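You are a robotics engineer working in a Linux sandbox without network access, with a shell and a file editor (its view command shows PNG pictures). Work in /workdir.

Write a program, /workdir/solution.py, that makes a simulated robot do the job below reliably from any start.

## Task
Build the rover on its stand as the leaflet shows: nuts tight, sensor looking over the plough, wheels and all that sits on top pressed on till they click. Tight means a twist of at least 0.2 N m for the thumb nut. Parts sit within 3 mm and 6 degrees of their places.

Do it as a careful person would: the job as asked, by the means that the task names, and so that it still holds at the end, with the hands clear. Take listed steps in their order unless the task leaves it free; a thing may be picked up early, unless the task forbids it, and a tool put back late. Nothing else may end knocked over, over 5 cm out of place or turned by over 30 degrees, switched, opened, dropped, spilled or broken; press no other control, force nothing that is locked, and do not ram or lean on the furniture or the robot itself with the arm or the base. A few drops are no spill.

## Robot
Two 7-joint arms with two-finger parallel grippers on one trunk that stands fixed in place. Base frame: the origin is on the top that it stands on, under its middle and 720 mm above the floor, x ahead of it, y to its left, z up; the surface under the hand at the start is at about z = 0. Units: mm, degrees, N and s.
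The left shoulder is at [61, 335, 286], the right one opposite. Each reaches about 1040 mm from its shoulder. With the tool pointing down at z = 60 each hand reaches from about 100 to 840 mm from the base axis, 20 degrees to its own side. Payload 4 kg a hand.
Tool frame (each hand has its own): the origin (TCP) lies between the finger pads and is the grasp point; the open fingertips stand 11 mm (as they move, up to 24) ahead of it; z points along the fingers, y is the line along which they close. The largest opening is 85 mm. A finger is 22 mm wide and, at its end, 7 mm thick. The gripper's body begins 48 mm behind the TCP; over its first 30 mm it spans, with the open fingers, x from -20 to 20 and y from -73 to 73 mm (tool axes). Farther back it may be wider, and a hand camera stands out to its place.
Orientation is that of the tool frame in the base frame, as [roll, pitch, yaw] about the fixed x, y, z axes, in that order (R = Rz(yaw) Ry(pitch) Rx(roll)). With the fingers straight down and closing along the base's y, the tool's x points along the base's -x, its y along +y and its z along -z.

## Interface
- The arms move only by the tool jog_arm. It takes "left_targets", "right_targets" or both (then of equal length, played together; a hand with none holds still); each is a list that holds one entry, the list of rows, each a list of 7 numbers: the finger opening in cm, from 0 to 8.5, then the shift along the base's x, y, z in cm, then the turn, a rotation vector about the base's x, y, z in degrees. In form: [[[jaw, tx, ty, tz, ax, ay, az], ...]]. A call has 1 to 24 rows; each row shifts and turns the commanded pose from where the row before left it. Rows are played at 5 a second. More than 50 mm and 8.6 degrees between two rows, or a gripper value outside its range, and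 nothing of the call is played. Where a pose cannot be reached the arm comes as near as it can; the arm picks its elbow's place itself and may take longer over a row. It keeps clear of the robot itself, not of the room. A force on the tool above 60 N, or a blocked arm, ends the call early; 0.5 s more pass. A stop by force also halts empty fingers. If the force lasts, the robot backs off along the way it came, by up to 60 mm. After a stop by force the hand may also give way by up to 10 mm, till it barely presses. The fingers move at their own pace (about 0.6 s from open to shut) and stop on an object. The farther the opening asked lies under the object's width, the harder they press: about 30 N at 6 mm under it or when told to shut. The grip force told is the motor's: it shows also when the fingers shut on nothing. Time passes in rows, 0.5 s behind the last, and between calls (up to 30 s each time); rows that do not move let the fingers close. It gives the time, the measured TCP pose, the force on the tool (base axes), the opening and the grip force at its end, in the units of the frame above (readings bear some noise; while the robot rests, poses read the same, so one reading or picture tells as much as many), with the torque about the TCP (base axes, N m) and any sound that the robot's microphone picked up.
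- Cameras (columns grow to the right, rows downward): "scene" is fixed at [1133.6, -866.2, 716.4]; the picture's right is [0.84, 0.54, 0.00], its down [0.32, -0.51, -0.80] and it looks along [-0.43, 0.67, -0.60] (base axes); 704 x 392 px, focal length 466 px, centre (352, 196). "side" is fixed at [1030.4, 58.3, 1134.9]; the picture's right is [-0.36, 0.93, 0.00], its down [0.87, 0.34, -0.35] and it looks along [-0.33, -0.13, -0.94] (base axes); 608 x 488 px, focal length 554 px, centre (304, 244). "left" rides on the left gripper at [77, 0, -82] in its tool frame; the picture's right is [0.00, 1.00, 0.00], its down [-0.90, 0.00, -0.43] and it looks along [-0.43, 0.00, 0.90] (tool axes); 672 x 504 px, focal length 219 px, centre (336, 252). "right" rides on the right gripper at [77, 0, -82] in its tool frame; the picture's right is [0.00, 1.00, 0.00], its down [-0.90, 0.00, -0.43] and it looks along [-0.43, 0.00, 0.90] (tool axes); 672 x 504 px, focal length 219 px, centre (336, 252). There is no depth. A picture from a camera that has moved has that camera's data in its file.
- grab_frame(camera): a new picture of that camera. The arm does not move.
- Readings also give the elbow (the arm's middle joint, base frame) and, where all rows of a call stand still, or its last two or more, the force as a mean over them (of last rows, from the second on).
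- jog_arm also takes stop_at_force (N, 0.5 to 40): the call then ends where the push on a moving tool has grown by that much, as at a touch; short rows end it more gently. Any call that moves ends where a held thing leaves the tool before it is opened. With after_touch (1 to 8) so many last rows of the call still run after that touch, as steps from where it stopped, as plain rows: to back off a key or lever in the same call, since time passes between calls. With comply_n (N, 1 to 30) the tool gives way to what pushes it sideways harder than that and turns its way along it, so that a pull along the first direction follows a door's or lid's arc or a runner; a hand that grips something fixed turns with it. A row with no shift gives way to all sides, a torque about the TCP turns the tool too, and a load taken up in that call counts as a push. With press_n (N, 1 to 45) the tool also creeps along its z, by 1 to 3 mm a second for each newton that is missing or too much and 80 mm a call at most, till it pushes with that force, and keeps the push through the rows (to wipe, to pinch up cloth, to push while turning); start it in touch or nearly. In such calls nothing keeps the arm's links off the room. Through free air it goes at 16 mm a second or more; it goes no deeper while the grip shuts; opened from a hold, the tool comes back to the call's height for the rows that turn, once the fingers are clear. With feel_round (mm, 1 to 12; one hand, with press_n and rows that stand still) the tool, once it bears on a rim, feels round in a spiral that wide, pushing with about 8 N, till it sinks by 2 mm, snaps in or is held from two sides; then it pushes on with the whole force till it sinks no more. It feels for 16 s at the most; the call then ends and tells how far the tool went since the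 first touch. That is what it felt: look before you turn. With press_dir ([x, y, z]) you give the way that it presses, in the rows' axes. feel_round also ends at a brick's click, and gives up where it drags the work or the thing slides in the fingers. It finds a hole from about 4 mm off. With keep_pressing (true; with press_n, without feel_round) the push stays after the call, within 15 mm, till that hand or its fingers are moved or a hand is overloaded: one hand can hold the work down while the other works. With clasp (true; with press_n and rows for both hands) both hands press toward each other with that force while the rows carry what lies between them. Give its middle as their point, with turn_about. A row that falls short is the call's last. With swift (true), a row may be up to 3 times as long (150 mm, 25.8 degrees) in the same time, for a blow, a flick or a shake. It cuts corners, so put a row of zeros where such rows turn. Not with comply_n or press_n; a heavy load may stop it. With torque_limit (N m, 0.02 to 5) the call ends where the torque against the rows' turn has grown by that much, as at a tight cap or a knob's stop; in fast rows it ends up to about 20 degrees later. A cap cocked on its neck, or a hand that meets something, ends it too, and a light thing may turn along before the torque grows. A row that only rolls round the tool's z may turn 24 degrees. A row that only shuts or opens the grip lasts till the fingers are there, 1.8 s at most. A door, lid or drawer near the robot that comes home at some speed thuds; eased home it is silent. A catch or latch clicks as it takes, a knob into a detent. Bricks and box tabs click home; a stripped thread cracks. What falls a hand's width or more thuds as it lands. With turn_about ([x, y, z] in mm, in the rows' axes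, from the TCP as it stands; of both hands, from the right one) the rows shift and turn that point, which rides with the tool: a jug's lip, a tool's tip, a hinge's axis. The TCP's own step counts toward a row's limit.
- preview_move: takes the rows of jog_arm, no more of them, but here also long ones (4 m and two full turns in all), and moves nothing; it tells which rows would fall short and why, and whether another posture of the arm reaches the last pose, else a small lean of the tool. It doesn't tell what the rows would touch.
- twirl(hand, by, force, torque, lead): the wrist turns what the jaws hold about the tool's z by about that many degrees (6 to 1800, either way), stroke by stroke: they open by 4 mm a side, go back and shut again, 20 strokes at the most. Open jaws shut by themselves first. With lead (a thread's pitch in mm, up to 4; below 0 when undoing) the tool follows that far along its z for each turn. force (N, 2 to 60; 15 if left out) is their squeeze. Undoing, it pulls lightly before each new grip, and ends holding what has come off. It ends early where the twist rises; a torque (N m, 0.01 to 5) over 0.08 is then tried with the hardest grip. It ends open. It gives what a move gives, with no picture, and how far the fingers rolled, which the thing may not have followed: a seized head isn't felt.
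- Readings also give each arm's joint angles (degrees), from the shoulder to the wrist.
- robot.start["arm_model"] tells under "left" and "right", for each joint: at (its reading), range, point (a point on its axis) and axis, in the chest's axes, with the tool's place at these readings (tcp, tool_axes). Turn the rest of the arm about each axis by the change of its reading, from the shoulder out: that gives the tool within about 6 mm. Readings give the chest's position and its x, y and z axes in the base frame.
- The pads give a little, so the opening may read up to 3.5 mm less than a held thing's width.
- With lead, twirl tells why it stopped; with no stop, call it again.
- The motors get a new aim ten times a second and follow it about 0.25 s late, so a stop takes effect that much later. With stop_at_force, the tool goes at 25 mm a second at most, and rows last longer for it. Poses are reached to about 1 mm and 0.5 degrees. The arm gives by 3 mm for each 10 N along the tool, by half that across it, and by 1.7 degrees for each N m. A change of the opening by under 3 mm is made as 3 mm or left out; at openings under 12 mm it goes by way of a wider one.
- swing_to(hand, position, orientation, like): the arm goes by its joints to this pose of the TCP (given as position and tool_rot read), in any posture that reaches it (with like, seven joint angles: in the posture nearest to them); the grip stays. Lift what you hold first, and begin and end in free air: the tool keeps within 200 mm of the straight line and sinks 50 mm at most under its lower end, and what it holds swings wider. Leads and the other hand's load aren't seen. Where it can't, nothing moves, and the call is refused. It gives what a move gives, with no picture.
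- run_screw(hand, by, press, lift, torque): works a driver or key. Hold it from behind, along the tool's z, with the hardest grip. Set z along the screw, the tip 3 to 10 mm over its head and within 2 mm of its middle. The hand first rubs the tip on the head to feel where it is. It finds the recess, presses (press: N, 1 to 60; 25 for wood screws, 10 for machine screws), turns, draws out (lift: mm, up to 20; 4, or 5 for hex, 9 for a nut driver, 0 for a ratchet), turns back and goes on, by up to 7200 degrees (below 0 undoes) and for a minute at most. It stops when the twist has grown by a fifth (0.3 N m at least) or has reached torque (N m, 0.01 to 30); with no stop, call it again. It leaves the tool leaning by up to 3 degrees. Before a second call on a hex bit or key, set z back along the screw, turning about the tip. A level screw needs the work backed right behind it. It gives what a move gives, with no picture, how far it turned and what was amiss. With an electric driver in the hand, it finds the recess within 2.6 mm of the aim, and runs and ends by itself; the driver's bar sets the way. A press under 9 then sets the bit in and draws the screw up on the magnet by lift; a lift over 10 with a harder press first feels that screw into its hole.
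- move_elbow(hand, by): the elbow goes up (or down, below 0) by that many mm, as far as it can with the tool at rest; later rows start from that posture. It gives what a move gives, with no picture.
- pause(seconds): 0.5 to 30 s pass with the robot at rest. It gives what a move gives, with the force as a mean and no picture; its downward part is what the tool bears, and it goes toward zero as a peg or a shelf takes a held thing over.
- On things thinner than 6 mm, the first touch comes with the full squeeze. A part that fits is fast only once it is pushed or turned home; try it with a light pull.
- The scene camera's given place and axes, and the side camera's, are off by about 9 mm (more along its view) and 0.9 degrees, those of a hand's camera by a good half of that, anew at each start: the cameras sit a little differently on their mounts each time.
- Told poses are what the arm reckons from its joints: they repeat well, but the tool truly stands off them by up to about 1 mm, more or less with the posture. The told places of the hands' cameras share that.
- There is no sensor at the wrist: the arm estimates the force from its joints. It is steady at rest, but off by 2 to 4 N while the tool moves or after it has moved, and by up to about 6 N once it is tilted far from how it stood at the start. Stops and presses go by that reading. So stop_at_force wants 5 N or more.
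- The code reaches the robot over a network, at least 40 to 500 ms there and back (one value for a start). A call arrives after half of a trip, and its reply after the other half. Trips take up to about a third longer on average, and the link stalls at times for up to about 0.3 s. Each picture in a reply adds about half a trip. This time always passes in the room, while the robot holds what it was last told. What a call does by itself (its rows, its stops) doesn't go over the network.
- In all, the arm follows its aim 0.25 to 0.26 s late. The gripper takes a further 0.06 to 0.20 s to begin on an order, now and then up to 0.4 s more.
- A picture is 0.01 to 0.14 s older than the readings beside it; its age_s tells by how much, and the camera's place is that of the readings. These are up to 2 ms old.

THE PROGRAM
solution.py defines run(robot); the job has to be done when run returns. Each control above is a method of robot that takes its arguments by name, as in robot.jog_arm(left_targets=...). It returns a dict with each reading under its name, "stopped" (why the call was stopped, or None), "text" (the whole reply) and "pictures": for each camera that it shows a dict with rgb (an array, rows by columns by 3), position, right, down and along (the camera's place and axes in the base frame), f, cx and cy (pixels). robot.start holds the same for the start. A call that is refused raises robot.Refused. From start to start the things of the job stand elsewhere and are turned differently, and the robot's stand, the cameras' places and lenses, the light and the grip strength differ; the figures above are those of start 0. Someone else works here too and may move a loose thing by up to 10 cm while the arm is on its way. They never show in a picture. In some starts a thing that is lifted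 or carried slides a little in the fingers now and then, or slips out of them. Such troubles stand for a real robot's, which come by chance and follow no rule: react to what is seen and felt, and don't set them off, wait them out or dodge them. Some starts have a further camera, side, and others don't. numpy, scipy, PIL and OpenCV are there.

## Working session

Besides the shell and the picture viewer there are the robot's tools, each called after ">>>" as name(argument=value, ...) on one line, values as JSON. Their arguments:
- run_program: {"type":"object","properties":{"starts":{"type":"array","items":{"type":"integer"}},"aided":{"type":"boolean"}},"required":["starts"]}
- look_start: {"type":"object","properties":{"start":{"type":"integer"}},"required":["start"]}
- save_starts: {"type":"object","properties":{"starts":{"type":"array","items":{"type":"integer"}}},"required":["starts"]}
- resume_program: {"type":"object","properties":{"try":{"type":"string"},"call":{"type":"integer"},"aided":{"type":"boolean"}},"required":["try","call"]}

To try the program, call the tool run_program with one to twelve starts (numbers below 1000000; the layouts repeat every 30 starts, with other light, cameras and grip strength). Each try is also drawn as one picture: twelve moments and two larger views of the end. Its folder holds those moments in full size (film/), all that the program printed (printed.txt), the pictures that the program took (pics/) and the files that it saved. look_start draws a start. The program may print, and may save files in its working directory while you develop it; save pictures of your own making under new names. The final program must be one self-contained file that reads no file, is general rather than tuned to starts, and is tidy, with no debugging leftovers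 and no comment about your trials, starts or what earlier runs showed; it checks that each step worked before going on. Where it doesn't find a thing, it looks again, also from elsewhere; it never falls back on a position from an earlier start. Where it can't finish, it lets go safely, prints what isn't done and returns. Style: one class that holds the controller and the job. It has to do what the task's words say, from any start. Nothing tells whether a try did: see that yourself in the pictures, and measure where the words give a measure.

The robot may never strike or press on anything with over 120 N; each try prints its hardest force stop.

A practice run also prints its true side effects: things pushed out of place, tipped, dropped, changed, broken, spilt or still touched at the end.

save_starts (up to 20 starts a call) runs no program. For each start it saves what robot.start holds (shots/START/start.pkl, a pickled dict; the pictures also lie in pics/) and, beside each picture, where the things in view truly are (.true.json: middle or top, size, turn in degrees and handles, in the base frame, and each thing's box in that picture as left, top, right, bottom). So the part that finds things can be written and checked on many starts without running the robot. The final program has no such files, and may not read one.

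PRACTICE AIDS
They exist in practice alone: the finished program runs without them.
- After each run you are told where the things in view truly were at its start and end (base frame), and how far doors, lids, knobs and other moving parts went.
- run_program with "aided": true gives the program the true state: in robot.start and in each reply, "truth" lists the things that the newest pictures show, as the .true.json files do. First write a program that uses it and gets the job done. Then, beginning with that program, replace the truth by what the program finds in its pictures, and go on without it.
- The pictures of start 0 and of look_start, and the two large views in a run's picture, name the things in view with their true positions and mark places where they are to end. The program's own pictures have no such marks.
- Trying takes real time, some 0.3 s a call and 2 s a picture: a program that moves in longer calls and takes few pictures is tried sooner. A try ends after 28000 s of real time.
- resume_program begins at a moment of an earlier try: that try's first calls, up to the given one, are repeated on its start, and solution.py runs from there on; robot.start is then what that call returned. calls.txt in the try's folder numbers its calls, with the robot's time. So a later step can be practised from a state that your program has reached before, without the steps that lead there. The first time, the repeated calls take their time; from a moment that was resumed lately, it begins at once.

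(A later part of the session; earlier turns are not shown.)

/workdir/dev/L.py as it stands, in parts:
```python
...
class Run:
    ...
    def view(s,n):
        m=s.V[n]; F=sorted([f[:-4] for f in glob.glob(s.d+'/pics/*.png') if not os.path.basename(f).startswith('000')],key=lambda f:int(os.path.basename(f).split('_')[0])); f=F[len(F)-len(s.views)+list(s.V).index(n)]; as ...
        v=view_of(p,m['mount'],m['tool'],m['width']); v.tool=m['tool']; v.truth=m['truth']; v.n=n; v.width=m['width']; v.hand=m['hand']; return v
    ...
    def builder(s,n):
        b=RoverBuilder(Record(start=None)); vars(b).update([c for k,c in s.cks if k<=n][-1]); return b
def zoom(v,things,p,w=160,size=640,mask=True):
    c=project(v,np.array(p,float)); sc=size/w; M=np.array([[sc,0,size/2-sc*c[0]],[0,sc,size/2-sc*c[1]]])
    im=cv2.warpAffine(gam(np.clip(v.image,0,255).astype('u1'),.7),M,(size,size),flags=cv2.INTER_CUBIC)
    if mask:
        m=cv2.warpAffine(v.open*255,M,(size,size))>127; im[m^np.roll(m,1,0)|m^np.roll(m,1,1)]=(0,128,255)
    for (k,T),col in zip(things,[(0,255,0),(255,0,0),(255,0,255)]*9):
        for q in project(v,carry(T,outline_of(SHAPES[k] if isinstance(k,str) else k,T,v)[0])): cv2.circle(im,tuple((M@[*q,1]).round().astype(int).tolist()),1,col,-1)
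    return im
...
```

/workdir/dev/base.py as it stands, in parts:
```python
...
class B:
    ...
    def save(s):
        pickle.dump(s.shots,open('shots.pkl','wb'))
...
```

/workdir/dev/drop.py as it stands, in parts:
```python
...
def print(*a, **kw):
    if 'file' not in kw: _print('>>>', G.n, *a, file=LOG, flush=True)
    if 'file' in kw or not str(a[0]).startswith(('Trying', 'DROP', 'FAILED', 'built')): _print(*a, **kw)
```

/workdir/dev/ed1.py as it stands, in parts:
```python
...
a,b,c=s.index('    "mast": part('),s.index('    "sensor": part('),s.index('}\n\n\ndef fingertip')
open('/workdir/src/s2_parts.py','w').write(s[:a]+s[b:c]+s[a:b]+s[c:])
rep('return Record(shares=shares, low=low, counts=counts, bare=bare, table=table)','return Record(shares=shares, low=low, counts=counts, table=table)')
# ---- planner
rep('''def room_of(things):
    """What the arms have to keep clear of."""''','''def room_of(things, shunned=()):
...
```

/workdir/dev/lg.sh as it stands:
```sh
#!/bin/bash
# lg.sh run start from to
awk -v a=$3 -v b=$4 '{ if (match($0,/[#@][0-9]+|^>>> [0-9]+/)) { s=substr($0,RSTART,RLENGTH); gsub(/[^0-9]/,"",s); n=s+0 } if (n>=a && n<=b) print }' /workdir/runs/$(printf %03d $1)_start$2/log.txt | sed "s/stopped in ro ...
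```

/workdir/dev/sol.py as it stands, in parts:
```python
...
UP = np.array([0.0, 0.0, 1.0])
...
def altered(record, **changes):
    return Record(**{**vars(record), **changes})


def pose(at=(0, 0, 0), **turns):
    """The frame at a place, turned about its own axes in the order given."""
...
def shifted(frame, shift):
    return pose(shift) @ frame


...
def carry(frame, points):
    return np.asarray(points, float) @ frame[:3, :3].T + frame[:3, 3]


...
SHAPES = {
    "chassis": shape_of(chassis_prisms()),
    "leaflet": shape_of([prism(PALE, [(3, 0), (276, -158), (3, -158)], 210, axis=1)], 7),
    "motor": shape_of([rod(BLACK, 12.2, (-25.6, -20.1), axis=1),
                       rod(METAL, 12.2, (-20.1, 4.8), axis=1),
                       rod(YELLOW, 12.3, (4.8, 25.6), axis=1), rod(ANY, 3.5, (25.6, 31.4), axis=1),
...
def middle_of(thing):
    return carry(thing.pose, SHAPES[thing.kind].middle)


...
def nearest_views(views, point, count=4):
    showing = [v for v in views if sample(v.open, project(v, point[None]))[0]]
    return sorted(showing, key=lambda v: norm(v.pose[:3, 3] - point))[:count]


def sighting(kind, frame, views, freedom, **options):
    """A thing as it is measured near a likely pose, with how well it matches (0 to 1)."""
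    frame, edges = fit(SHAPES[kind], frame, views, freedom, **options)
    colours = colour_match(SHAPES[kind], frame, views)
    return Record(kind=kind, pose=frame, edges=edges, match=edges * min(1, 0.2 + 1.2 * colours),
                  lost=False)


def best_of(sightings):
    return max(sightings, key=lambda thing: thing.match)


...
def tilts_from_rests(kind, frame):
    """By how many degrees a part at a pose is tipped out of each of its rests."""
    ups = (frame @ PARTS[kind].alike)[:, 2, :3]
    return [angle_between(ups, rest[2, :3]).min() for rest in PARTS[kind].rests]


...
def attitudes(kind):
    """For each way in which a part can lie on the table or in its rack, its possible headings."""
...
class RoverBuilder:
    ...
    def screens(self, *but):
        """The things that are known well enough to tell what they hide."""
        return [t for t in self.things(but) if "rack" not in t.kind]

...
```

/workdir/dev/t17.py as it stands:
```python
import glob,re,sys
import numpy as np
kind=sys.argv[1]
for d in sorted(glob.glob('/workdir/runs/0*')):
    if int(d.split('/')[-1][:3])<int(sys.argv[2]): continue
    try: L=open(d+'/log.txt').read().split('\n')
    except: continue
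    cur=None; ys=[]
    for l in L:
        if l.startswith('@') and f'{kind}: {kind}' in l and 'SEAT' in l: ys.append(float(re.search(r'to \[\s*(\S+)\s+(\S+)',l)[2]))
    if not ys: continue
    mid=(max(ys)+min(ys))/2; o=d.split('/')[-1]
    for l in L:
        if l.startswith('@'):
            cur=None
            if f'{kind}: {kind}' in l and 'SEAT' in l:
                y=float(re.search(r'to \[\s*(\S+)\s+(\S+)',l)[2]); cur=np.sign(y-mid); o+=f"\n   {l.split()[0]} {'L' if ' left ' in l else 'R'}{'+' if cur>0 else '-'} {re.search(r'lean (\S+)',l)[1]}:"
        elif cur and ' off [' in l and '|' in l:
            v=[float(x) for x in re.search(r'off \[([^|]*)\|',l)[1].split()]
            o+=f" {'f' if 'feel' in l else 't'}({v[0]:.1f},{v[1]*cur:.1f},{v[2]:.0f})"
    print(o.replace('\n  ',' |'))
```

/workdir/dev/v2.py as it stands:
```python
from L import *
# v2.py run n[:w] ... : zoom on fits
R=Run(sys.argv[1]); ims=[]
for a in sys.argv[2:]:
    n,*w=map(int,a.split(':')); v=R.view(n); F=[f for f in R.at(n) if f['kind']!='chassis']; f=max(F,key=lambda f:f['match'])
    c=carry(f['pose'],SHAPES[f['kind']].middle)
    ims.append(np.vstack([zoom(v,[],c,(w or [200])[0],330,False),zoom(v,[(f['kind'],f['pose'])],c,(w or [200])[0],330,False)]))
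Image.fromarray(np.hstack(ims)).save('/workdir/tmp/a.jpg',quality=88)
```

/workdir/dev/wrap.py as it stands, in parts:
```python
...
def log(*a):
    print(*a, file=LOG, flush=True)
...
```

View /workdir/tmp/leaflet.jpg

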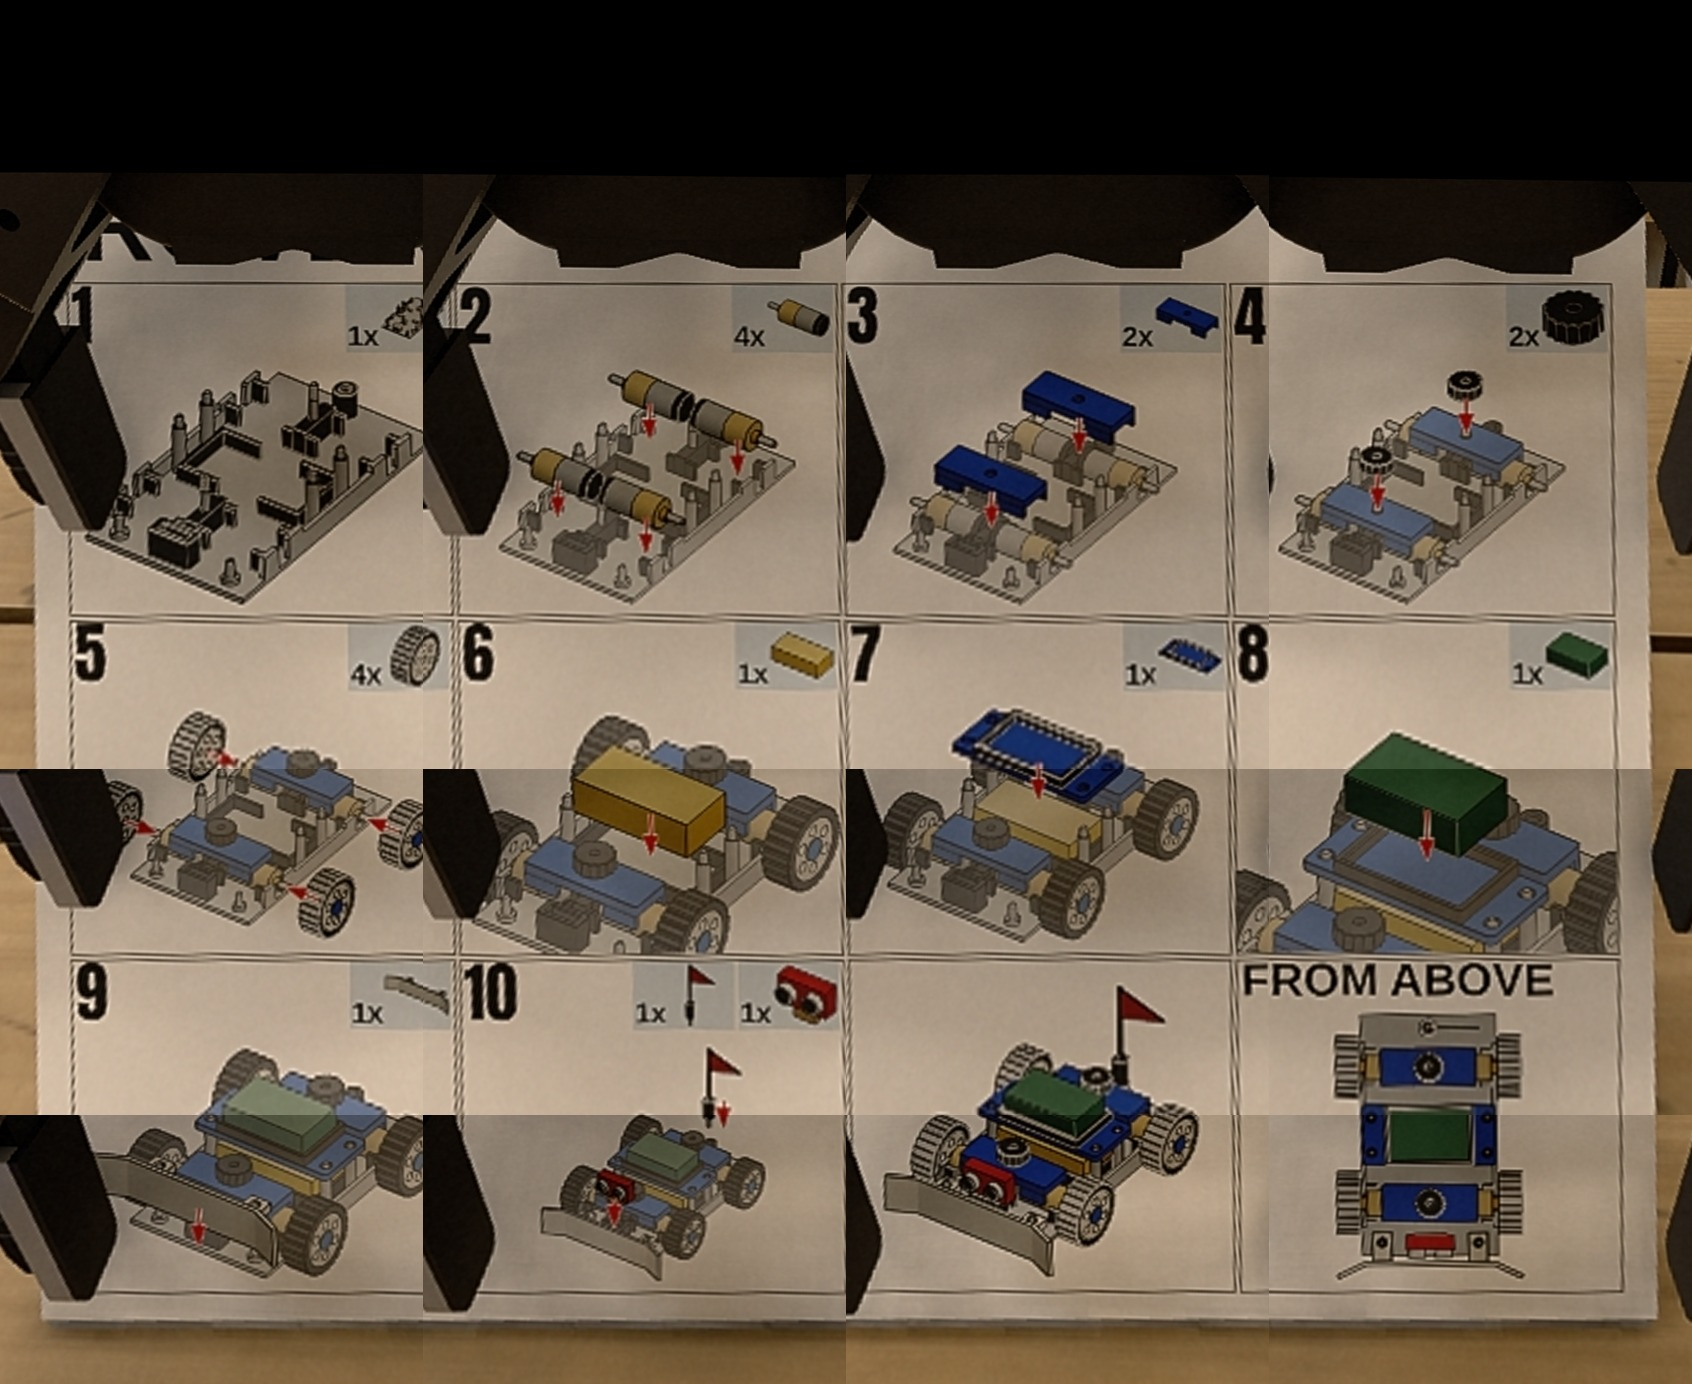

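```bash
cd /workdir/dev; bash lg.sh 19 24 572 660 230 | grep -v rover; for s in 23 28 30; do grep -B2 -A2 "sensor isn't" ../runs/019_start$s/log.txt | cut -c1-150; done; python v2.py 019_start24 575:120 610:120 630:120 2>&1 | tail -1
```

```text
is_seated #572 plough 0.81 [0.3 0.1 -0.4|0.1 0.3 -0.1] 
@572 t1433.6 sensor: sensor from [752.8 175.2   6.3] to [ 433.5 -220.3    1.1] left cost 10 lean 12/35 w20.6 open 37/37 r0+24 TABLE
approach #575 sensor 0.56 [0.7 1.2 0|0 0 -1.1] 
#586 t1459.9 swing_to {} off [208.2 188.3 89.3|-4.1 16.7 23.7] F [-4.9, -4.3, 0.6] w 0 stopped (left hand): the held thing left the too  
>>> 586 Trying again: the sensor slipped out of the fingers.
review #598 R1 v4 7s: sensor? 0.55 [527  53   9] r1+0
review #607 R2 v4 8s: sensor 0.53 [528  52  11] r1+0
@607 t1528.4 sensor: sensor from [546.3  55.7   6.8] to [ 420.  -239.3    6.7] right cost 25 lean 12/12 w44 open 54/60 r1+0 TABLE
approach #610 sensor 0.54 [-0.2 -0.1 0|0 0 -0.1] 
ld #622 sensor 0.51 [0.8 1.0 0.2|-0.2 0.8 0.2] 
#625 t1584.3 {stop: 5} off [-0.2 0.2 0.8|-0.1 0 0] F [1.8, -0.4, 3.0] w 43.9  force
@627 t1587.7 sensor: sensor from [ 420.  -239.3    6.7] to [ 415.  -125.3    0.4] left cost 21 lean 54/46 w44 open 60/60 r0+47 TABLE
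approach #632 sensor 0.62 [0.9 0.5 0|0 0 -0.4] 
REFUSED swing_to {hand: left, position: [431.5937126383809, -108.71258361857092, 400.0], orientation: [180.0, 46.000000000000014, 45.0], like: [27.99999907412234, 42.7230559921202, 0, 43.61766947793385, -45.338847837815656, 104.72
#646 t1641.6 {} off [309.6 54.9 111.8|16.3 -84.7 -41.0] F [-1.9, 0, 3.2] w 30.4  the held thing lef HEARD thud 
>>> 646 Trying again: the left hand met something on its way.
>>> 647 Stopped: the sensor slipped out of the fingers.
>>> 649 Not mounted: 1 x sensor, 1 x mast.
>>> 649 built 16 t 1654.3 real 1697 cpu 101 MB 417
@628 t1324.0 sensor: sensor from [670.3 316.2   6.5] to [612.7  17.5   1.8] left cost 30 lean 12/45 w44 open 60/60 r0+0 TABLE
     approach #632 sensor 0.14 [-1.3 4.8 0.0|-0.0 -0.0 -1.8] 
>>> 632 Trying again: the sensor isn't where it was.
   review #643 R0 v4 10s: sensor 0.54 [672 321  18] r0+57
@643 t1368.4 sensor: sensor from [675.1 319.6  -1.5] to [612.7  17.5   1.8] left cost 34 lean 0/57 w44 open 60/60 r0+0 TABLE
@1189 t2574.6 sensor: sensor from [801.8 233.4   1.7] to [407.3 143.    1.8] left cost 19 lean 12/12 w44 open 60/60 r0+0 TABLE
     approach #1193 sensor 0.32 [4.4 1.2 0.0|-0.0 0.0 -1.4] 
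>>> 1193 Trying again: the sensor isn't where it was.
   review #1203 R1 v4 11s: sensor 0.60 [784 217  17] r0+57
@1203 t2610.2 sensor: sensor from [781.2 214.6  -1.6] to [ 739.6 -149.6   35.2] left cost 24 lean 33/33 w44 open 60/60 r0+57 SEAT
@594 t1391.0 sensor: sensor from [848.5  67.1   6.7] to [600.   88.    1.8] left cost 31 lean 54/3 w44 open 60/60 r0+0 TABLE
     approach #598 sensor 0.21 [3.6 -4.1 0.0|0.1 -0.0 -3.5] 
>>> 598 Trying again: the sensor isn't where it was.
   review #608 R1 v4 9s: sensor 0.52 [851  68  18] r0+57
@608 t1432.4 sensor: sensor from [850.5  72.   -1. ] to [600.   83.5   1.1] left cost 17 lean 33/45 w20.6 open 37/37 r0+24 TABLE
KeyError: 630
```

```bash
cd /workdir/dev; python v2.py 019_start24 575:120 610:120 622:220 632:120; sed -n '636,648p' ../runs/019_start24/calls.txt | tr '\n' ';'
```

```text
636 1621.9 s jog_arm;637 1623.0 s jog_arm;638 1624.9 s jog_arm;639 1625.9 s jog_arm;640 1627.5 s jog_arm;641 1628.7 s jog_arm;642 1632.2 s jog_arm;643 1635.7 s jog_arm;644 1637.6 s jog_arm;645 1639.5 s jog_arm;646 1641.6 s jog_arm;647 1643.6 s jog_arm;648 1652.6 s swing_to;
```

View /workdir/tmp/a.jpg

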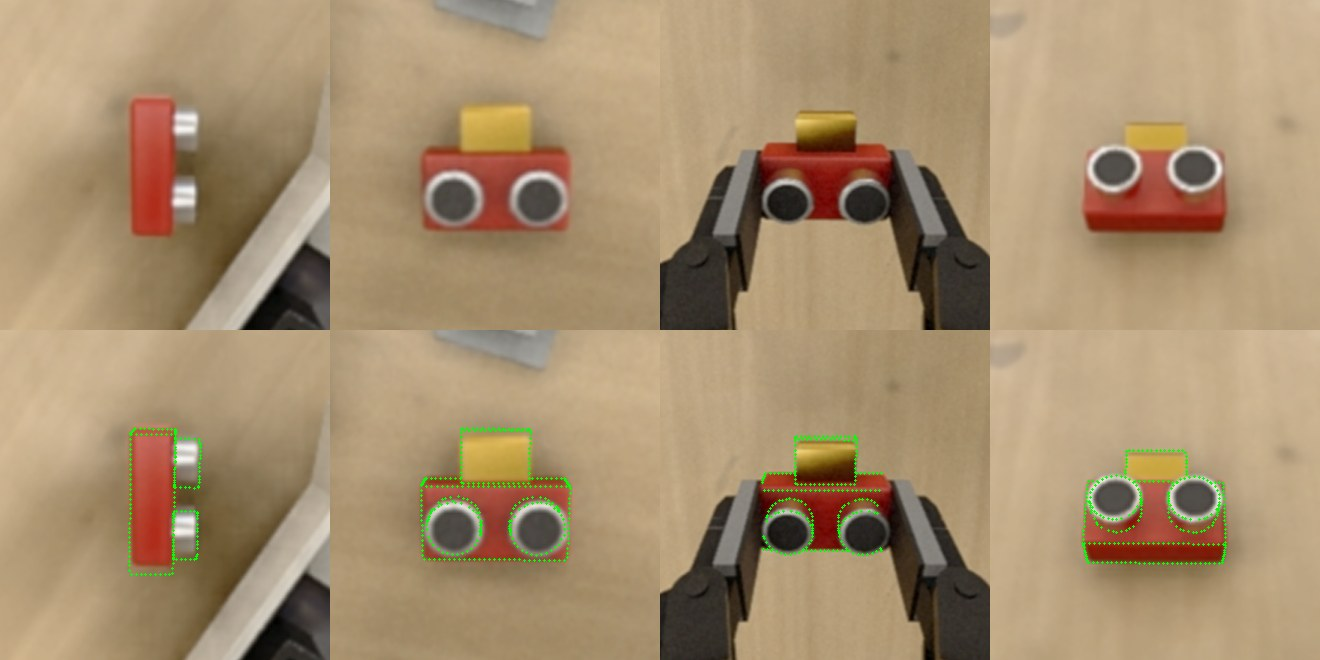

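```bash
cd /workdir/dev; cat >> L.py <<'E'
def surveyed(name):
    R=Run(name); n=R.cks[0][0]; b=R.builder(n)
    views=[R.view(k) for k in R.V if k<=n][:12]
    return R,b,[altered(v,pose=v.told@b.mounts[v.hand]) for v in views]
E
cat > t25.py <<'E'
from L import *
ims=[]
for d in sorted(glob.glob('/workdir/runs/01[5789]*')):
    R,b,views=surveyed(d.split('/')[-1])
    for t in b.loose:
        if t.kind!='sensor': continue
        V=nearest_views([altered(v,screens=b.screens(t)) for v in views],middle_of(t)); c=middle_of(t)
        S=[sighting('sensor',shifted(f,(c-carry(f,SHAPES['sensor'].middle))*[1,1,0]-3*UP),V,(4,4,6,1,1,15)) for f in attitudes('sensor')[0][::2]]
        s=best_of(S); tl=tilts_from_rests('sensor',t.pose)
        print(d[-12:],f'was r{np.argmin(tl)}+{min(tl):.0f} z{t.pose[2,3]:.1f} {t.match:.2f} | upright z{s.pose[2,3]:.1f} {s.match:.2f}',c.round(),f'd{norm(V[0].pose[:3,3]-c):.0f}')
        ims.append(zoom(V[0],[],c,70,170,False))
while len(ims)%8: ims.append(ims[0]*0)
Image.fromarray(np.vstack([np.hstack(ims[i:i+8]) for i in range(0,len(ims),8)])).save('/workdir/tmp/a.jpg',quality=88)
E
python t25.py
```

```text
/015_start10 was r0+57 z-1.1 0.61 | upright z-1.2 0.60 [595.  71.  18.] d330
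/015_start11 was r0+57 z-0.7 0.64 | upright z-1.0 0.66 [612. 122.  18.] d314
/015_start12 was r0+57 z-1.2 0.58 | upright z-1.4 0.59 [740. 218.  18.] d311
/015_start13 was r0+57 z-0.5 0.52 | upright z-0.9 0.51 [627. -35.  18.] d294
/015_start14 was r0+57 z-1.1 0.50 | upright z-1.8 0.51 [582. 467.  18.] d309
/015_start15 was r0+57 z-0.8 0.61 | upright z-1.3 0.59 [386. 135.  18.] d297
/015_start26 was r0+57 z-0.6 0.50 | upright z-1.8 0.51 [585. 235.  18.] d304
/015_start27 was r0+57 z-0.8 0.62 | upright z-0.9 0.63 [573. -50.  18.] d305Traceback (most recent call last):
  File "/workdir/dev/t25.py", line 8, in <module>
    S=[sighting('sensor',shifted(f,(c-carry(f,SHAPES['sensor'].middle))*[1,1,0]-3*UP),V,(4,4,6,1,1,15)) for f in attitudes('sensor')[0][::2]]
       ~~~~~~~~^^^^^^^^^^^^^^^^^^^^^^^^^^^^^^^^^^^^^^^^^^^^^^^^^^^^^^^^^^^^^^^^^^^^^^^^^^^^^^^^^^^^^^^^
  File "/workdir/dev/sol.py", line 675, in sighting
    frame, edges = fit(SHAPES[kind], frame, views, freedom, **options)
                   ~~~^^^^^^^^^^^^^^^^^^^^^^^^^^^^^^^^^^^^^^^^^^^^^^^^
  File "/workdir/dev/sol.py", line 523, in fit
    weights = np.concatenate([m.weights for m in matches])
ValueError: need at least one array to concatenate
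```

View /workdir/tmp/a.jpg

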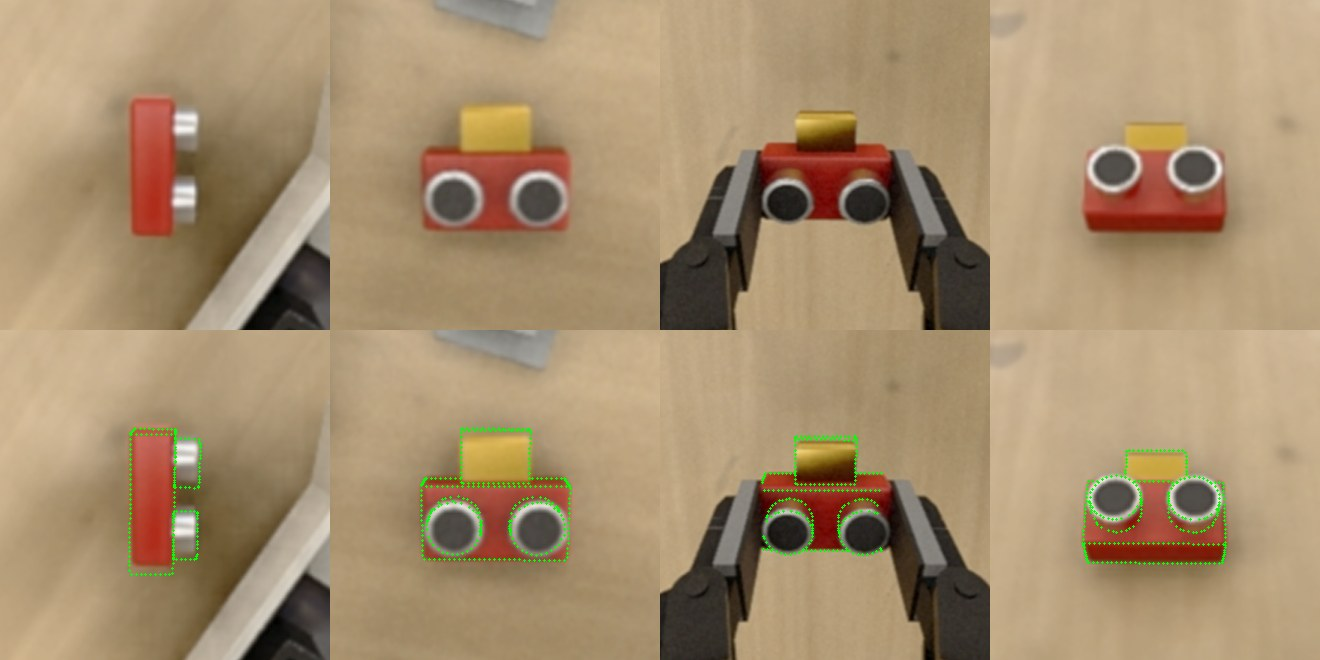

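```bash
cd /workdir; grep -A4 '"sensor": part' tmp/src_run15/s2_parts.py; grep -n "racked" tmp/src_run15/*.py | cut -c1-170 | tail -5; cd dev; bash lg.sh 19 25 730 875 130 | grep -v "rover\|^push" | sed 's/{press_n: 12, feel_round: 3}/feel/'; for s in 23 28 29 30 31; do grep -A22 "sensor: sensor.*SEAT" ../runs/019_start$s/log.txt | grep "^@\| #[0-9]* t\|snap" | sed 's/{.press_n.: 12, .feel_round.: 3}/feel/; s/jog_arm//; s/F \[.*//; s/from.*\] //' | cut -c1-120; done
```

```text
    "sensor": part([pose((98.1, 0, 35.2))], 16,
                   [hold((0, 0, 27), 44, 7, z=90), hold((3.6, 0, 29), 20.6, 6, 3)],
                   [OVER, ON_SIDE, pose(y=-90), ON_END, pose(x=-90)], racked=7),
    "mast": part([pose((-98.1, 0, 27))], 18,
                 [hold((0, 0, 72), 4, 11), hold((0, 0, 39), 13.6, 8, 1),
tmp/src_run15/s2_parts.py:138:                  [ON_END, pose(x=-90)], turns("y", 24), way=(0, -1, 0), racked=4.5),
tmp/src_run15/s2_parts.py:157:                   [pose(y=angle) for angle in (-34, -115, 90, 180)], racked=3.5),
tmp/src_run15/s2_parts.py:160:                   [OVER, ON_SIDE, pose(y=-90), ON_END, pose(x=-90)], racked=7),
tmp/src_run15/s2_parts.py:164:                 [pose(y=95), pose(y=-95)], racked=8),
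tmp/src_run15/s4_search.py:160:    upright = [resting(shape, np.eye(4), lift) for lift in sorted({0, PARTS[kind].racked})]
is_seated #730 plough 0.73 [0.3 0 0.4|-0.4 -0.2 0] 
@730 t1612.9 sensor: sensor from [356.7 258.3   0.6] to [ 690.5 -150.6   35.2] right cost 14 lean 47/8 w44 open 60/60 r0+57 SEAT
approach #734 sensor 0.36 [-1.4 0.3 0|-0.1 -0.1 0.5] 
ld #746 sensor 0.21 [3.5 0 0.1|0 -0.3 0] 
ld #749 sensor 0.27 [-0.1 -0.1 0|0 0.2 0] 
#753 t1657.5 {stop: 6} off [-0.9 -1.3 10.3|-0.1 0.2 -0.8] F [0.2, -0.8, 2.5] w 44.1  force
#754 t1664.3 feel off [4.3 -3.3 1.0|-0.2 -0.7 -1.0] F [-0.5, -0.2, 2.2] w 44.1  it sank and bears  
ld #775 sensor 0.34 [1.8 0 0.1|0.1 -0.1 -0.1] 
ld #778 sensor 0.33 [0 0 0.2|0 -0.9 0] 
ld #781 sensor 0.28 [-0.7 -0.1 0.1|0.1 -0.4 -0.1] 
#785 t1698.5 {stop: 6} off [0.2 -1.1 14.5|-0.1 0.3 -1.0] F [-0.7, -1.0, -0.1] w 44.1  force
#786 t1705.3 feel off [8.6 1.7 -3.3|0 -0.8 -1.0] F [1.4, 1.4, 3.1] w 44.1  it sank and bears  
ld #805 sensor 0.28 [-2.1 0 -0.1|-0.1 0 0.1] 
>>> 807 Trying again: the sensor needs another grip to be pressed home.
@808 t1731.5 sensor: sensor from [ 694.3 -148.4   34.2] to [ 690.5 -150.6   35.2] right cost 20 lean 12/31 w44 open 60/60 r0+57 SE
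approach #811 sensor 0.19 [-0.4 1.0 0|0 0 -0.5] 
>>> 811 Trying again: the sensor isnt where it was.
review #821 R1 v4 16s: sensor 0.46 [ 690 -149   61] r0+6
@821 t1771.2 sensor: sensor from [ 709.  -149.2   56.3] to [440.   27.4   1.8] right cost 20 lean 12/6 w44 open 60/60 r0+0 TABLE
approach #824 sensor 0.56 [0.4 0 0|0 0 0.2] 
ld #835 sensor 0.43 [-0.6 0.7 -0.2|0 0.1 0.1] 
#838 t1822.6 {stop: 5} off [-0.4 0.1 3.5|0 0 0] F [-1.3, -0.8, 1.2] w 44.1  force
@840 t1825.5 sensor: sensor from [440.   27.4   1.8] to [ 690.5 -150.6   35.2] right cost 18 lean 40/17 w44 open 60/60 r0+57 SEAT
approach #844 sensor 0.63 [-0.4 -0.2 0|0 0 1.2] 
ld #856 sensor 0.52 [0.3 1.1 0.1|-0.1 0.2 0.3] 
ld #859 sensor 0.62 [0.2 0.1 0|-0.1 0.6 0.2] 
#863 t1865.8 {stop: 6} off [-1.0 -1.4 14.4|-0.3 0.1 -1.0] F [-0.1, 0.6, 1.0] w 44.1  force
#864 t1869.0 feel off [-2.5 -0.9 7.2|0.1 -0.2 -0.4] F [0.8, 0.1, 1.4] w 44.1  it sank and bears  
is_seated #874 sensor 0.67 [-0.9 0.1 0.5|-0.4 0.2 -0.1] 
@874 t1880.2 mast: mast from [589.7 240.7  -0.9] to [ 494.3 -150.6   27. ] left cost 1 lean 0/0 w4 open 20/20 r1+94 SEAT
@664 t1422.1 sensor: sensor right cost 19 lean 54/3 w44 open 60/60 r0+57 SEAT
   #689 t1487.8  {'stop_at_force': 6} off [-0.5 -1.5 13.6|0.1 -0.1 0.0] 
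   #690 t1498.2  feel off [0.0 -1.9 7.5|-0.6 0.8 -0.9] 
   push #695 [-0.3 -0.1 2.7|-0.5 1.3 -0.5] [-2.4, -0.5, 11.2]  snap
@700 t1509.0 mast: mast left cost 2 lean 0/0 w4 open 20/20 r1+94 SEAT
@1203 t2610.2 sensor: sensor left cost 24 lean 33/33 w44 open 60/60 r0+57 SEAT
   #1225 t2651.3  {'stop_at_force': 6} off [0.6 0.6 15.3|-0.0 -0.1 -0.3] 
   #1226 t2654.5  feel off [-0.1 0.9 9.2|0.1 -0.8 0.1] 
   push #1234 [-1.5 0.2 3.4|-0.0 -1.0 -0.1] [-2.1, 0.0, 15.1]  snap
@1239 t2666.7 mast: mast left cost 2 lean 0/0 w4 open 20/20 r1+94 SEAT
@598 t1299.9 sensor: sensor right cost 4 lean 12/12 w44 open 60/60 r0+57 SEAT
   #621 t1337.6  {'stop_at_force': 6} off [1.2 0.8 13.3|0.1 -0.2 -0.1] 
   #622 t1342.6  feel off [0.2 0.2 6.3|0.6 -0.2 0.1] 
   push #628 [-1.1 0.1 0.6|0.5 -0.1 0.3] [-0.1, 1.9, 16.5]  snap
@633 t1353.4 mast: mast left cost 2 lean 0/0 w4 open 20/20 r1+94 SEAT
@638 t1508.2 sensor: sensor right cost 13 lean 47/7 w44 open 60/60 r0+57 SEAT
   #661 t1563.4  {'stop_at_force': 6} off [0.8 -0.9 10.7|-0.0 -0.2 -0.5] 
   #662 t1573.5  feel off [1.8 -0.8 5.7|-1.1 1.1 -0.6] 
   push #667 [1.5 0.6 1.4|-0.7 1.1 -0.2] [-2.9, -3.3, 11.3]  snap
@672 t1584.4 mast: mast left cost 2 lean 0/0 w4 open 20/20 r1+94 SEAT
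@560 t1306.1 sensor: sensor right cost 18 lean 40/17 w44 open 60/60 r0+57 SEAT
   #581 t1346.5  {'stop_at_force': 6} off [-0.8 -0.9 9.6|-0.1 0.0 -0.6] 
   #582 t1358.6  feel off [-0.6 -0.1 8.4|-0.2 -1.0 -1.3] 
   push #590 [0.8 0.7 4.0|-0.1 -0.6 -0.3] [-3.3, -0.3, 17.0]  snap
@595 t1371.9 mast: mast right cost 1 lean 0/0 w4 open 20/20 r1+94 SEAT
```

```bash
cd /workdir/dev; python v2.py 019_start25 734:120 746:220 749:220 781:220; bash lg.sh 19 23 460 573 130 | grep -v "rover" | sed 's/{press_n: 12, feel_round: 3}/feel/' | awk '/^push/{c++; if(c%5)next} {print}';  bash lg.sh 19 25 463 607 130 | grep -v "rover\|^ld" | sed 's/{press_n: 12, feel_round: 3}/feel/' | awk '/^push/{c++; if(c%6 && !/snap/)next} {print}'
```

```text
is_seated #460 deck 0.57 [-0.1 -0.1 -0.1|0.2 -1.7 0.4] 
@460 t1061.7 controller: controller from [837.3 121.6   0.7] to [ 640.5 -149.8   72.3] left cost 18 lean 24/24 w72 open 82/82 r0+0
approach #464 controller 0.51 [0.2 0.6 0|0 0 0.1] 
ld #475 controller 0.58 [-2.0 0.6 1.7|0.1 -0.3 -0.1] 
ld #478 controller 0.67 [0.1 0.8 0.3|-0.1 -0.1 0.1] 
#482 t1097.6 {stop: 6} off [-0.3 0.5 3.4|0.3 0.2 -0.1] F [1.0, -0.3, 2.3] w 71.9  force
#483 t1103.9 feel off [-1.1 -1.8 -4.4|-0.1 -1.9 -0.2] F [1.0, -0.4, 2.5] w 71.9  it sank and bears   
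push #488 [-1.0 -1.4 -4.3|-0.3 -2.1 -0.2] [-2.8, 3.8, 16.5]  
push #493 [-1.0 -1.5 -4.5|-0.4 -2.1 -0.2] [-1.0, 3.3, 28.4]  
push #498 [-1.0 -1.7 -7.9|-0.6 -2.0 -0.4] [2.5, 1.6, 26.7]  
ld #503 controller 0.48 [-0.9 -0.8 -1.1|0.1 -1.4 -0.2] 
ld #506 controller 0.74 [0.3 -0.4 0|0.1 0.9 0.1] 
ld #509 controller 0.65 [0.3 0.1 -0.8|0 1.1 0.2] 
#514 t1141.4 feel off [0.2 -1.1 0.2|0.3 -0.2 -0.2] F [0.4, 1.6, 1.9] w 71.9  it sank and bears   
push #515 [0.8 -0.6 0|0.2 -0.1 -0.1] [-0.5, 1.9, 4.4]  
push #520 [1.0 -0.9 -0.7|0 -0.2 -0.1] [-0.8, 3.0, 15.2]  
push #525 [0.9 -0.9 -0.8|0.1 -0.1 -0.2] [-1.7, 3.7, 27.6]  
push #530 [0.9 -0.9 -0.9|-0.2 0 -0.1] [-1.0, 0.2, 35.8]  
push #535 [0.8 -0.9 -0.4|0.2 -0.1 -0.1] [0.7, 0.7, 1.6]  
ld #536 controller 0.64 [-0.2 -0.3 0.1|0.1 0 -0.2] 
>>> 538 Trying again: the controller needs another grip to be pressed home.
@539 t1166.8 controller: controller from [ 640.8 -151.    71.7] to [ 640.5 -149.8   72.3] right cost 4 lean 0/0 w46 open 62/62 r0+
approach #544 controller 0.67 [0.3 -0.4 0|0 0 -0.5] 
ld #555 controller 0.67 [-1.0 -0.8 0|-0.1 -0.2 0.2] 
ld #558 controller 0.68 [0.7 0.2 -0.1|0.1 0.8 -0.3] 
push #567 [0.5 -0.3 -0.6|-0.3 -0.2 -0.1] [-1.5, -0.3, 19.4]  
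is_seated #573 controller 0.73 [0.1 -0.1 -0.5|0.9 0 0.2] 
@573 t1215.6 plough: plough from [380.8 212.    1. ] to [420.  326.    3.5] left cost 35 lean 0/34 w4 open 20/20 r0+0 TABLE
is_seated #463 wheel 0.56 [-0.2 -0.5 -0.9|0.7 0.2 1.0] 
@463 t1168.1 wheel: wheel from [670.6   4.3  32.9] to [654.4 -76.7  42.3] right cost 8 lean 15/0 w57.6 open 74/74 r0+0 SEAT
approach #466 wheel 0.55 [-0.5 -0.9 0|0 0 -0.2] 
push #491 [0.3 0.6 0.4|0.6 -0.2 0] [3.3, 21.0, -2.5]  
push #497 [0.4 0.5 0.4|0.8 0 -0.3] [1.9, 34.5, -5.0]  
push #503 [0.1 0.8 0.9|0.9 -0.2 0.2] [4.0, 34.7, -1.3]  
#516 t1251.3 feel off [-1.6 0.2 -0.2|0.4 0.7 -0.7] F [2.6, 8.6, -3.2] w 57.7 None  
push #521 [-2.4 1.3 -0.2|0.7 0.7 0.3] [1.7, 22.1, -3.9]  
push #527 [-2.2 1.1 0.7|1.7 0.9 0.2] [3.5, 35.7, -0.6]  
push #533 [-2.0 1.2 -0.4|0.2 0.6 0.2] [2.4, 7.8, -3.2]  
#544 t1283.4 {stop: 6} off [-0.7 0.4 -0.3|0.3 -0.1 -0.6] F [-1.7, 2.0, -0.8] w 57.7  force
#545 t1300.8 feel off [0.1 -0.4 -0.7|1.0 -2.2 -1.7] F [2.2, 8.8, -1.3] w 57.7 None  
push #551 [0.8 -0.2 -0.7|1.1 -2.3 -1.9] [1.8, 24.1, -0.8]  
push #557 [0.9 -0.1 -0.9|0.1 -2.3 -1.8] [-1.6, 33.6, -0.5]  
>>> 565 Trying again: the wheel doesnt go into its seat.
@574 t1340.9 wheel: wheel from [440.5 289.4  28.6] to [654.4 -76.7  42.3] right cost 9 lean 15/0 w57.6 open 74/74 r0+0 SEAT
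approach #577 wheel 0.66 [-1.3 0.4 0|0 0 0.2] 
push #597 [-0.7 1.8 0.3|0.3 -0.3 0.1] [2.3, 7.8, -1.1]  
push #602 [-0.5 0.6 0.3|0.3 -0.3 0.1] [1.4, 18.7, -1.0]  snap
push #603 [-0.5 0.6 0.3|0.1 -0.2 0.3] [1.0, 4.6, -2.0]  
is_seated #607 wheel 0.61 [-0.6 1.0 -0.7|-1.3 -0.1 0.6] 
@607 t1396.0 battery: battery from [ 757.  -567.1   -0. ] to [ 592.4 -150.6   30.6] right cost 23 lean 24/24 w44 open 60/50 r0+0 S
```

View /workdir/tmp/a.jpg

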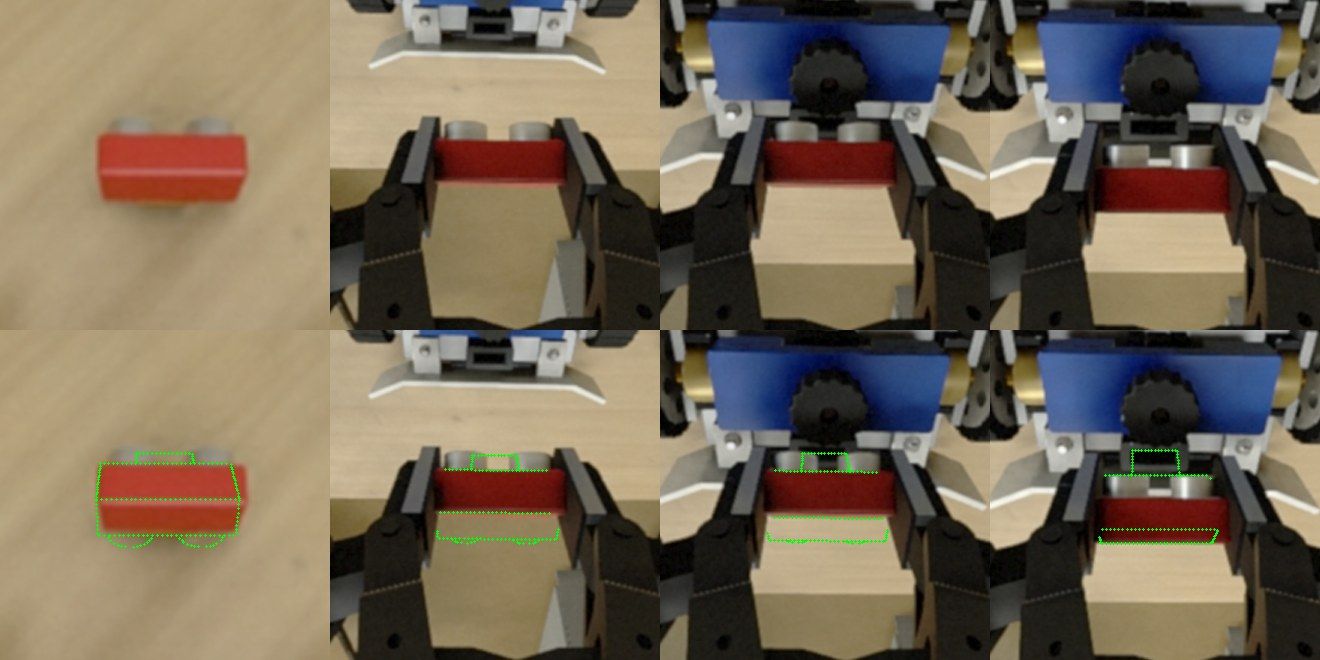

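```bash
cd /workdir/dev; python t17.py motor 19 | sed 's/ 0\/0//g' | cut -c1-420; cat > t26.py <<'E'
import glob,re,collections,numpy as np,sys
D=collections.defaultdict(list)
for d in sorted(glob.glob('/workdir/runs/0*')):
    if int(d.split('/')[-1][:3])<int(sys.argv[1]): continue
    for l in open(d+'/log.txt'):
        w=l.split()
        if w and w[0] in('approach','is_seated'): D[w[0],w[2]].append(float(w[3]))
for k in sorted(D): print(*k,len(D[k]),sorted(D[k])[:7],'med',np.median(D[k]).round(2))
E
python t26.py 15
```

```text
019_start23 | @24 L+: t(0.7,-0.3,1) | @52 R-: t(0.9,0.3,17) | @84 R- 15/0: t(0.1,-0.2,0) | @111 R+ 30/0: t(-0.1,0.4,2) f(-0.3,1.0,1)
019_start24 | @24 L+: t(0.7,0.4,1) | @52 R-: | @80 L+: t(-0.3,0.4,0) | @106 L- 15/0: t(0.5,-0.6,1)
019_start25 | @24 L+: t(0.3,-0.7,17) t(0.2,1.6,15) t(0.8,-1.8,17) t(0.3,2.9,15) t(-0.8,-2.7,18) t(0.2,0.4,-0) | @71 R-: t(-0.2,-0.4,17) t(-0.8,1.5,15) t(-1.0,-1.7,17) t(-1.0,1.9,15) t(-0.5,-2.5,17) | @118 R+: t(-1.4,1.3,17) | @149 R-: t(-0.7,0.2,0)
019_start28 | @24 R-: t(-1.4,1.2,14) t(-1.1,1.4,15) t(-1.2,-0.5,18) t(-1.1,3.3,15) t(-1.0,-1.2,18) t(-1.4,0.8,0) | @71 R-: t(-0.9,1.4,0) | @98 L+: | @126 R+ 28/24: t(-0.8,-0.4,15) t(-1.2,1.0,15) t(-0.7,-2.2,19) t(-1.4,2.0,15) t(-1.2,-2.9,18) t(-1.3,0.3,15) f(-0.9,-0.5,9) | @182 R+: t(0.5,-0.3,1)
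019_start29 | @24 R-: t(-0.1,-0.6,0) | @51 R-: t(0.5,0.6,15) t(0.3,1.3,15) t(-0.0,-0.7,18) t(1.1,2.3,16) t(1.2,-2.3,18) t(0.5,0.1,0) | @95 L+: | @123 R+ 30/0: t(0.7,0.4,1)
019_start30 | @24 R-: t(0.3,0.4,17) t(-0.2,1.5,14) t(1.1,-0.4,17) t(-0.1,2.8,15) t(-0.3,-2.2,18) t(0.1,0.9,15) f(-0.9,-0.6,0) | @67 R-: | @94 L+: t(-0.0,0.7,15) t(-0.1,1.8,16) t(-0.6,-0.6,2) | @130 R+ 19/12: t(-0.5,-0.2,14) t(-0.5,1.5,15) t(-0.4,-1.0,1) f(0.6,0.0,1)
019_start31 | @24 L+: | @52 R- 15/0: t(-0.1,-0.7,0) | @80 R- 15/0: t(-0.3,-0.2,16) t(-0.5,0.9,16) t(0.4,-1.9,19) t(-0.2,1.5,16) t(-0.8,-3.4,19) t(-0.4,0.1,16) f(-1.4,-2.4,1) | @126 R+ 19/12: t(-1.8,0.9,0)
approach battery 30 [0.61, 0.63, 0.64, 0.65, 0.66, 0.67, 0.67] med 0.71
approach clamp 66 [0.04, 0.56, 0.56, 0.57, 0.57, 0.58, 0.61] med 0.69
approach controller 33 [0.27, 0.28, 0.34, 0.35, 0.38, 0.38, 0.38] med 0.5
approach deck 22 [0.58, 0.58, 0.6, 0.6, 0.6, 0.6, 0.6] med 0.62
approach mast 37 [0.57, 0.61, 0.61, 0.61, 0.65, 0.67, 0.67] med 0.72
approach motor 96 [0.39, 0.44, 0.44, 0.49, 0.49, 0.5, 0.5] med 0.6
approach nut 84 [0.0, 0.03, 0.03, 0.04, 0.31, 0.36, 0.4] med 0.64
approach plough 47 [0.12, 0.15, 0.15, 0.17, 0.21, 0.21, 0.39] med 0.7
approach sensor 49 [0.09, 0.14, 0.16, 0.19, 0.19, 0.21, 0.31] med 0.54
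approach wheel 86 [0.23, 0.25, 0.42, 0.45, 0.46, 0.46, 0.46] med 0.6
is_seated battery 19 [0.61, 0.62, 0.67, 0.67, 0.69, 0.69, 0.71] med 0.73
is_seated clamp 42 [0.63, 0.63, 0.63, 0.65, 0.65, 0.65, 0.65] med 0.69
is_seated controller 33 [0.38, 0.41, 0.41, 0.44, 0.46, 0.47, 0.5] med 0.67
is_seated deck 35 [0.48, 0.5, 0.5, 0.51, 0.51, 0.52, 0.52] med 0.58
is_seated mast 26 [0.54, 0.58, 0.58, 0.59, 0.6, 0.62, 0.62] med 0.65
is_seated motor 88 [0.43, 0.45, 0.45, 0.45, 0.46, 0.47, 0.47] med 0.57
is_seated nut 38 [0.44, 0.48, 0.52, 0.52, 0.52, 0.55, 0.56] med 0.61
is_seated plough 28 [0.56, 0.6, 0.64, 0.65, 0.65, 0.66, 0.66] med 0.72
is_seated sensor 31 [0.44, 0.48, 0.48, 0.48, 0.49, 0.49, 0.49] med 0.56
is_seated wheel 127 [0.06, 0.08, 0.42, 0.46, 0.49, 0.5, 0.5] med 0.59
```

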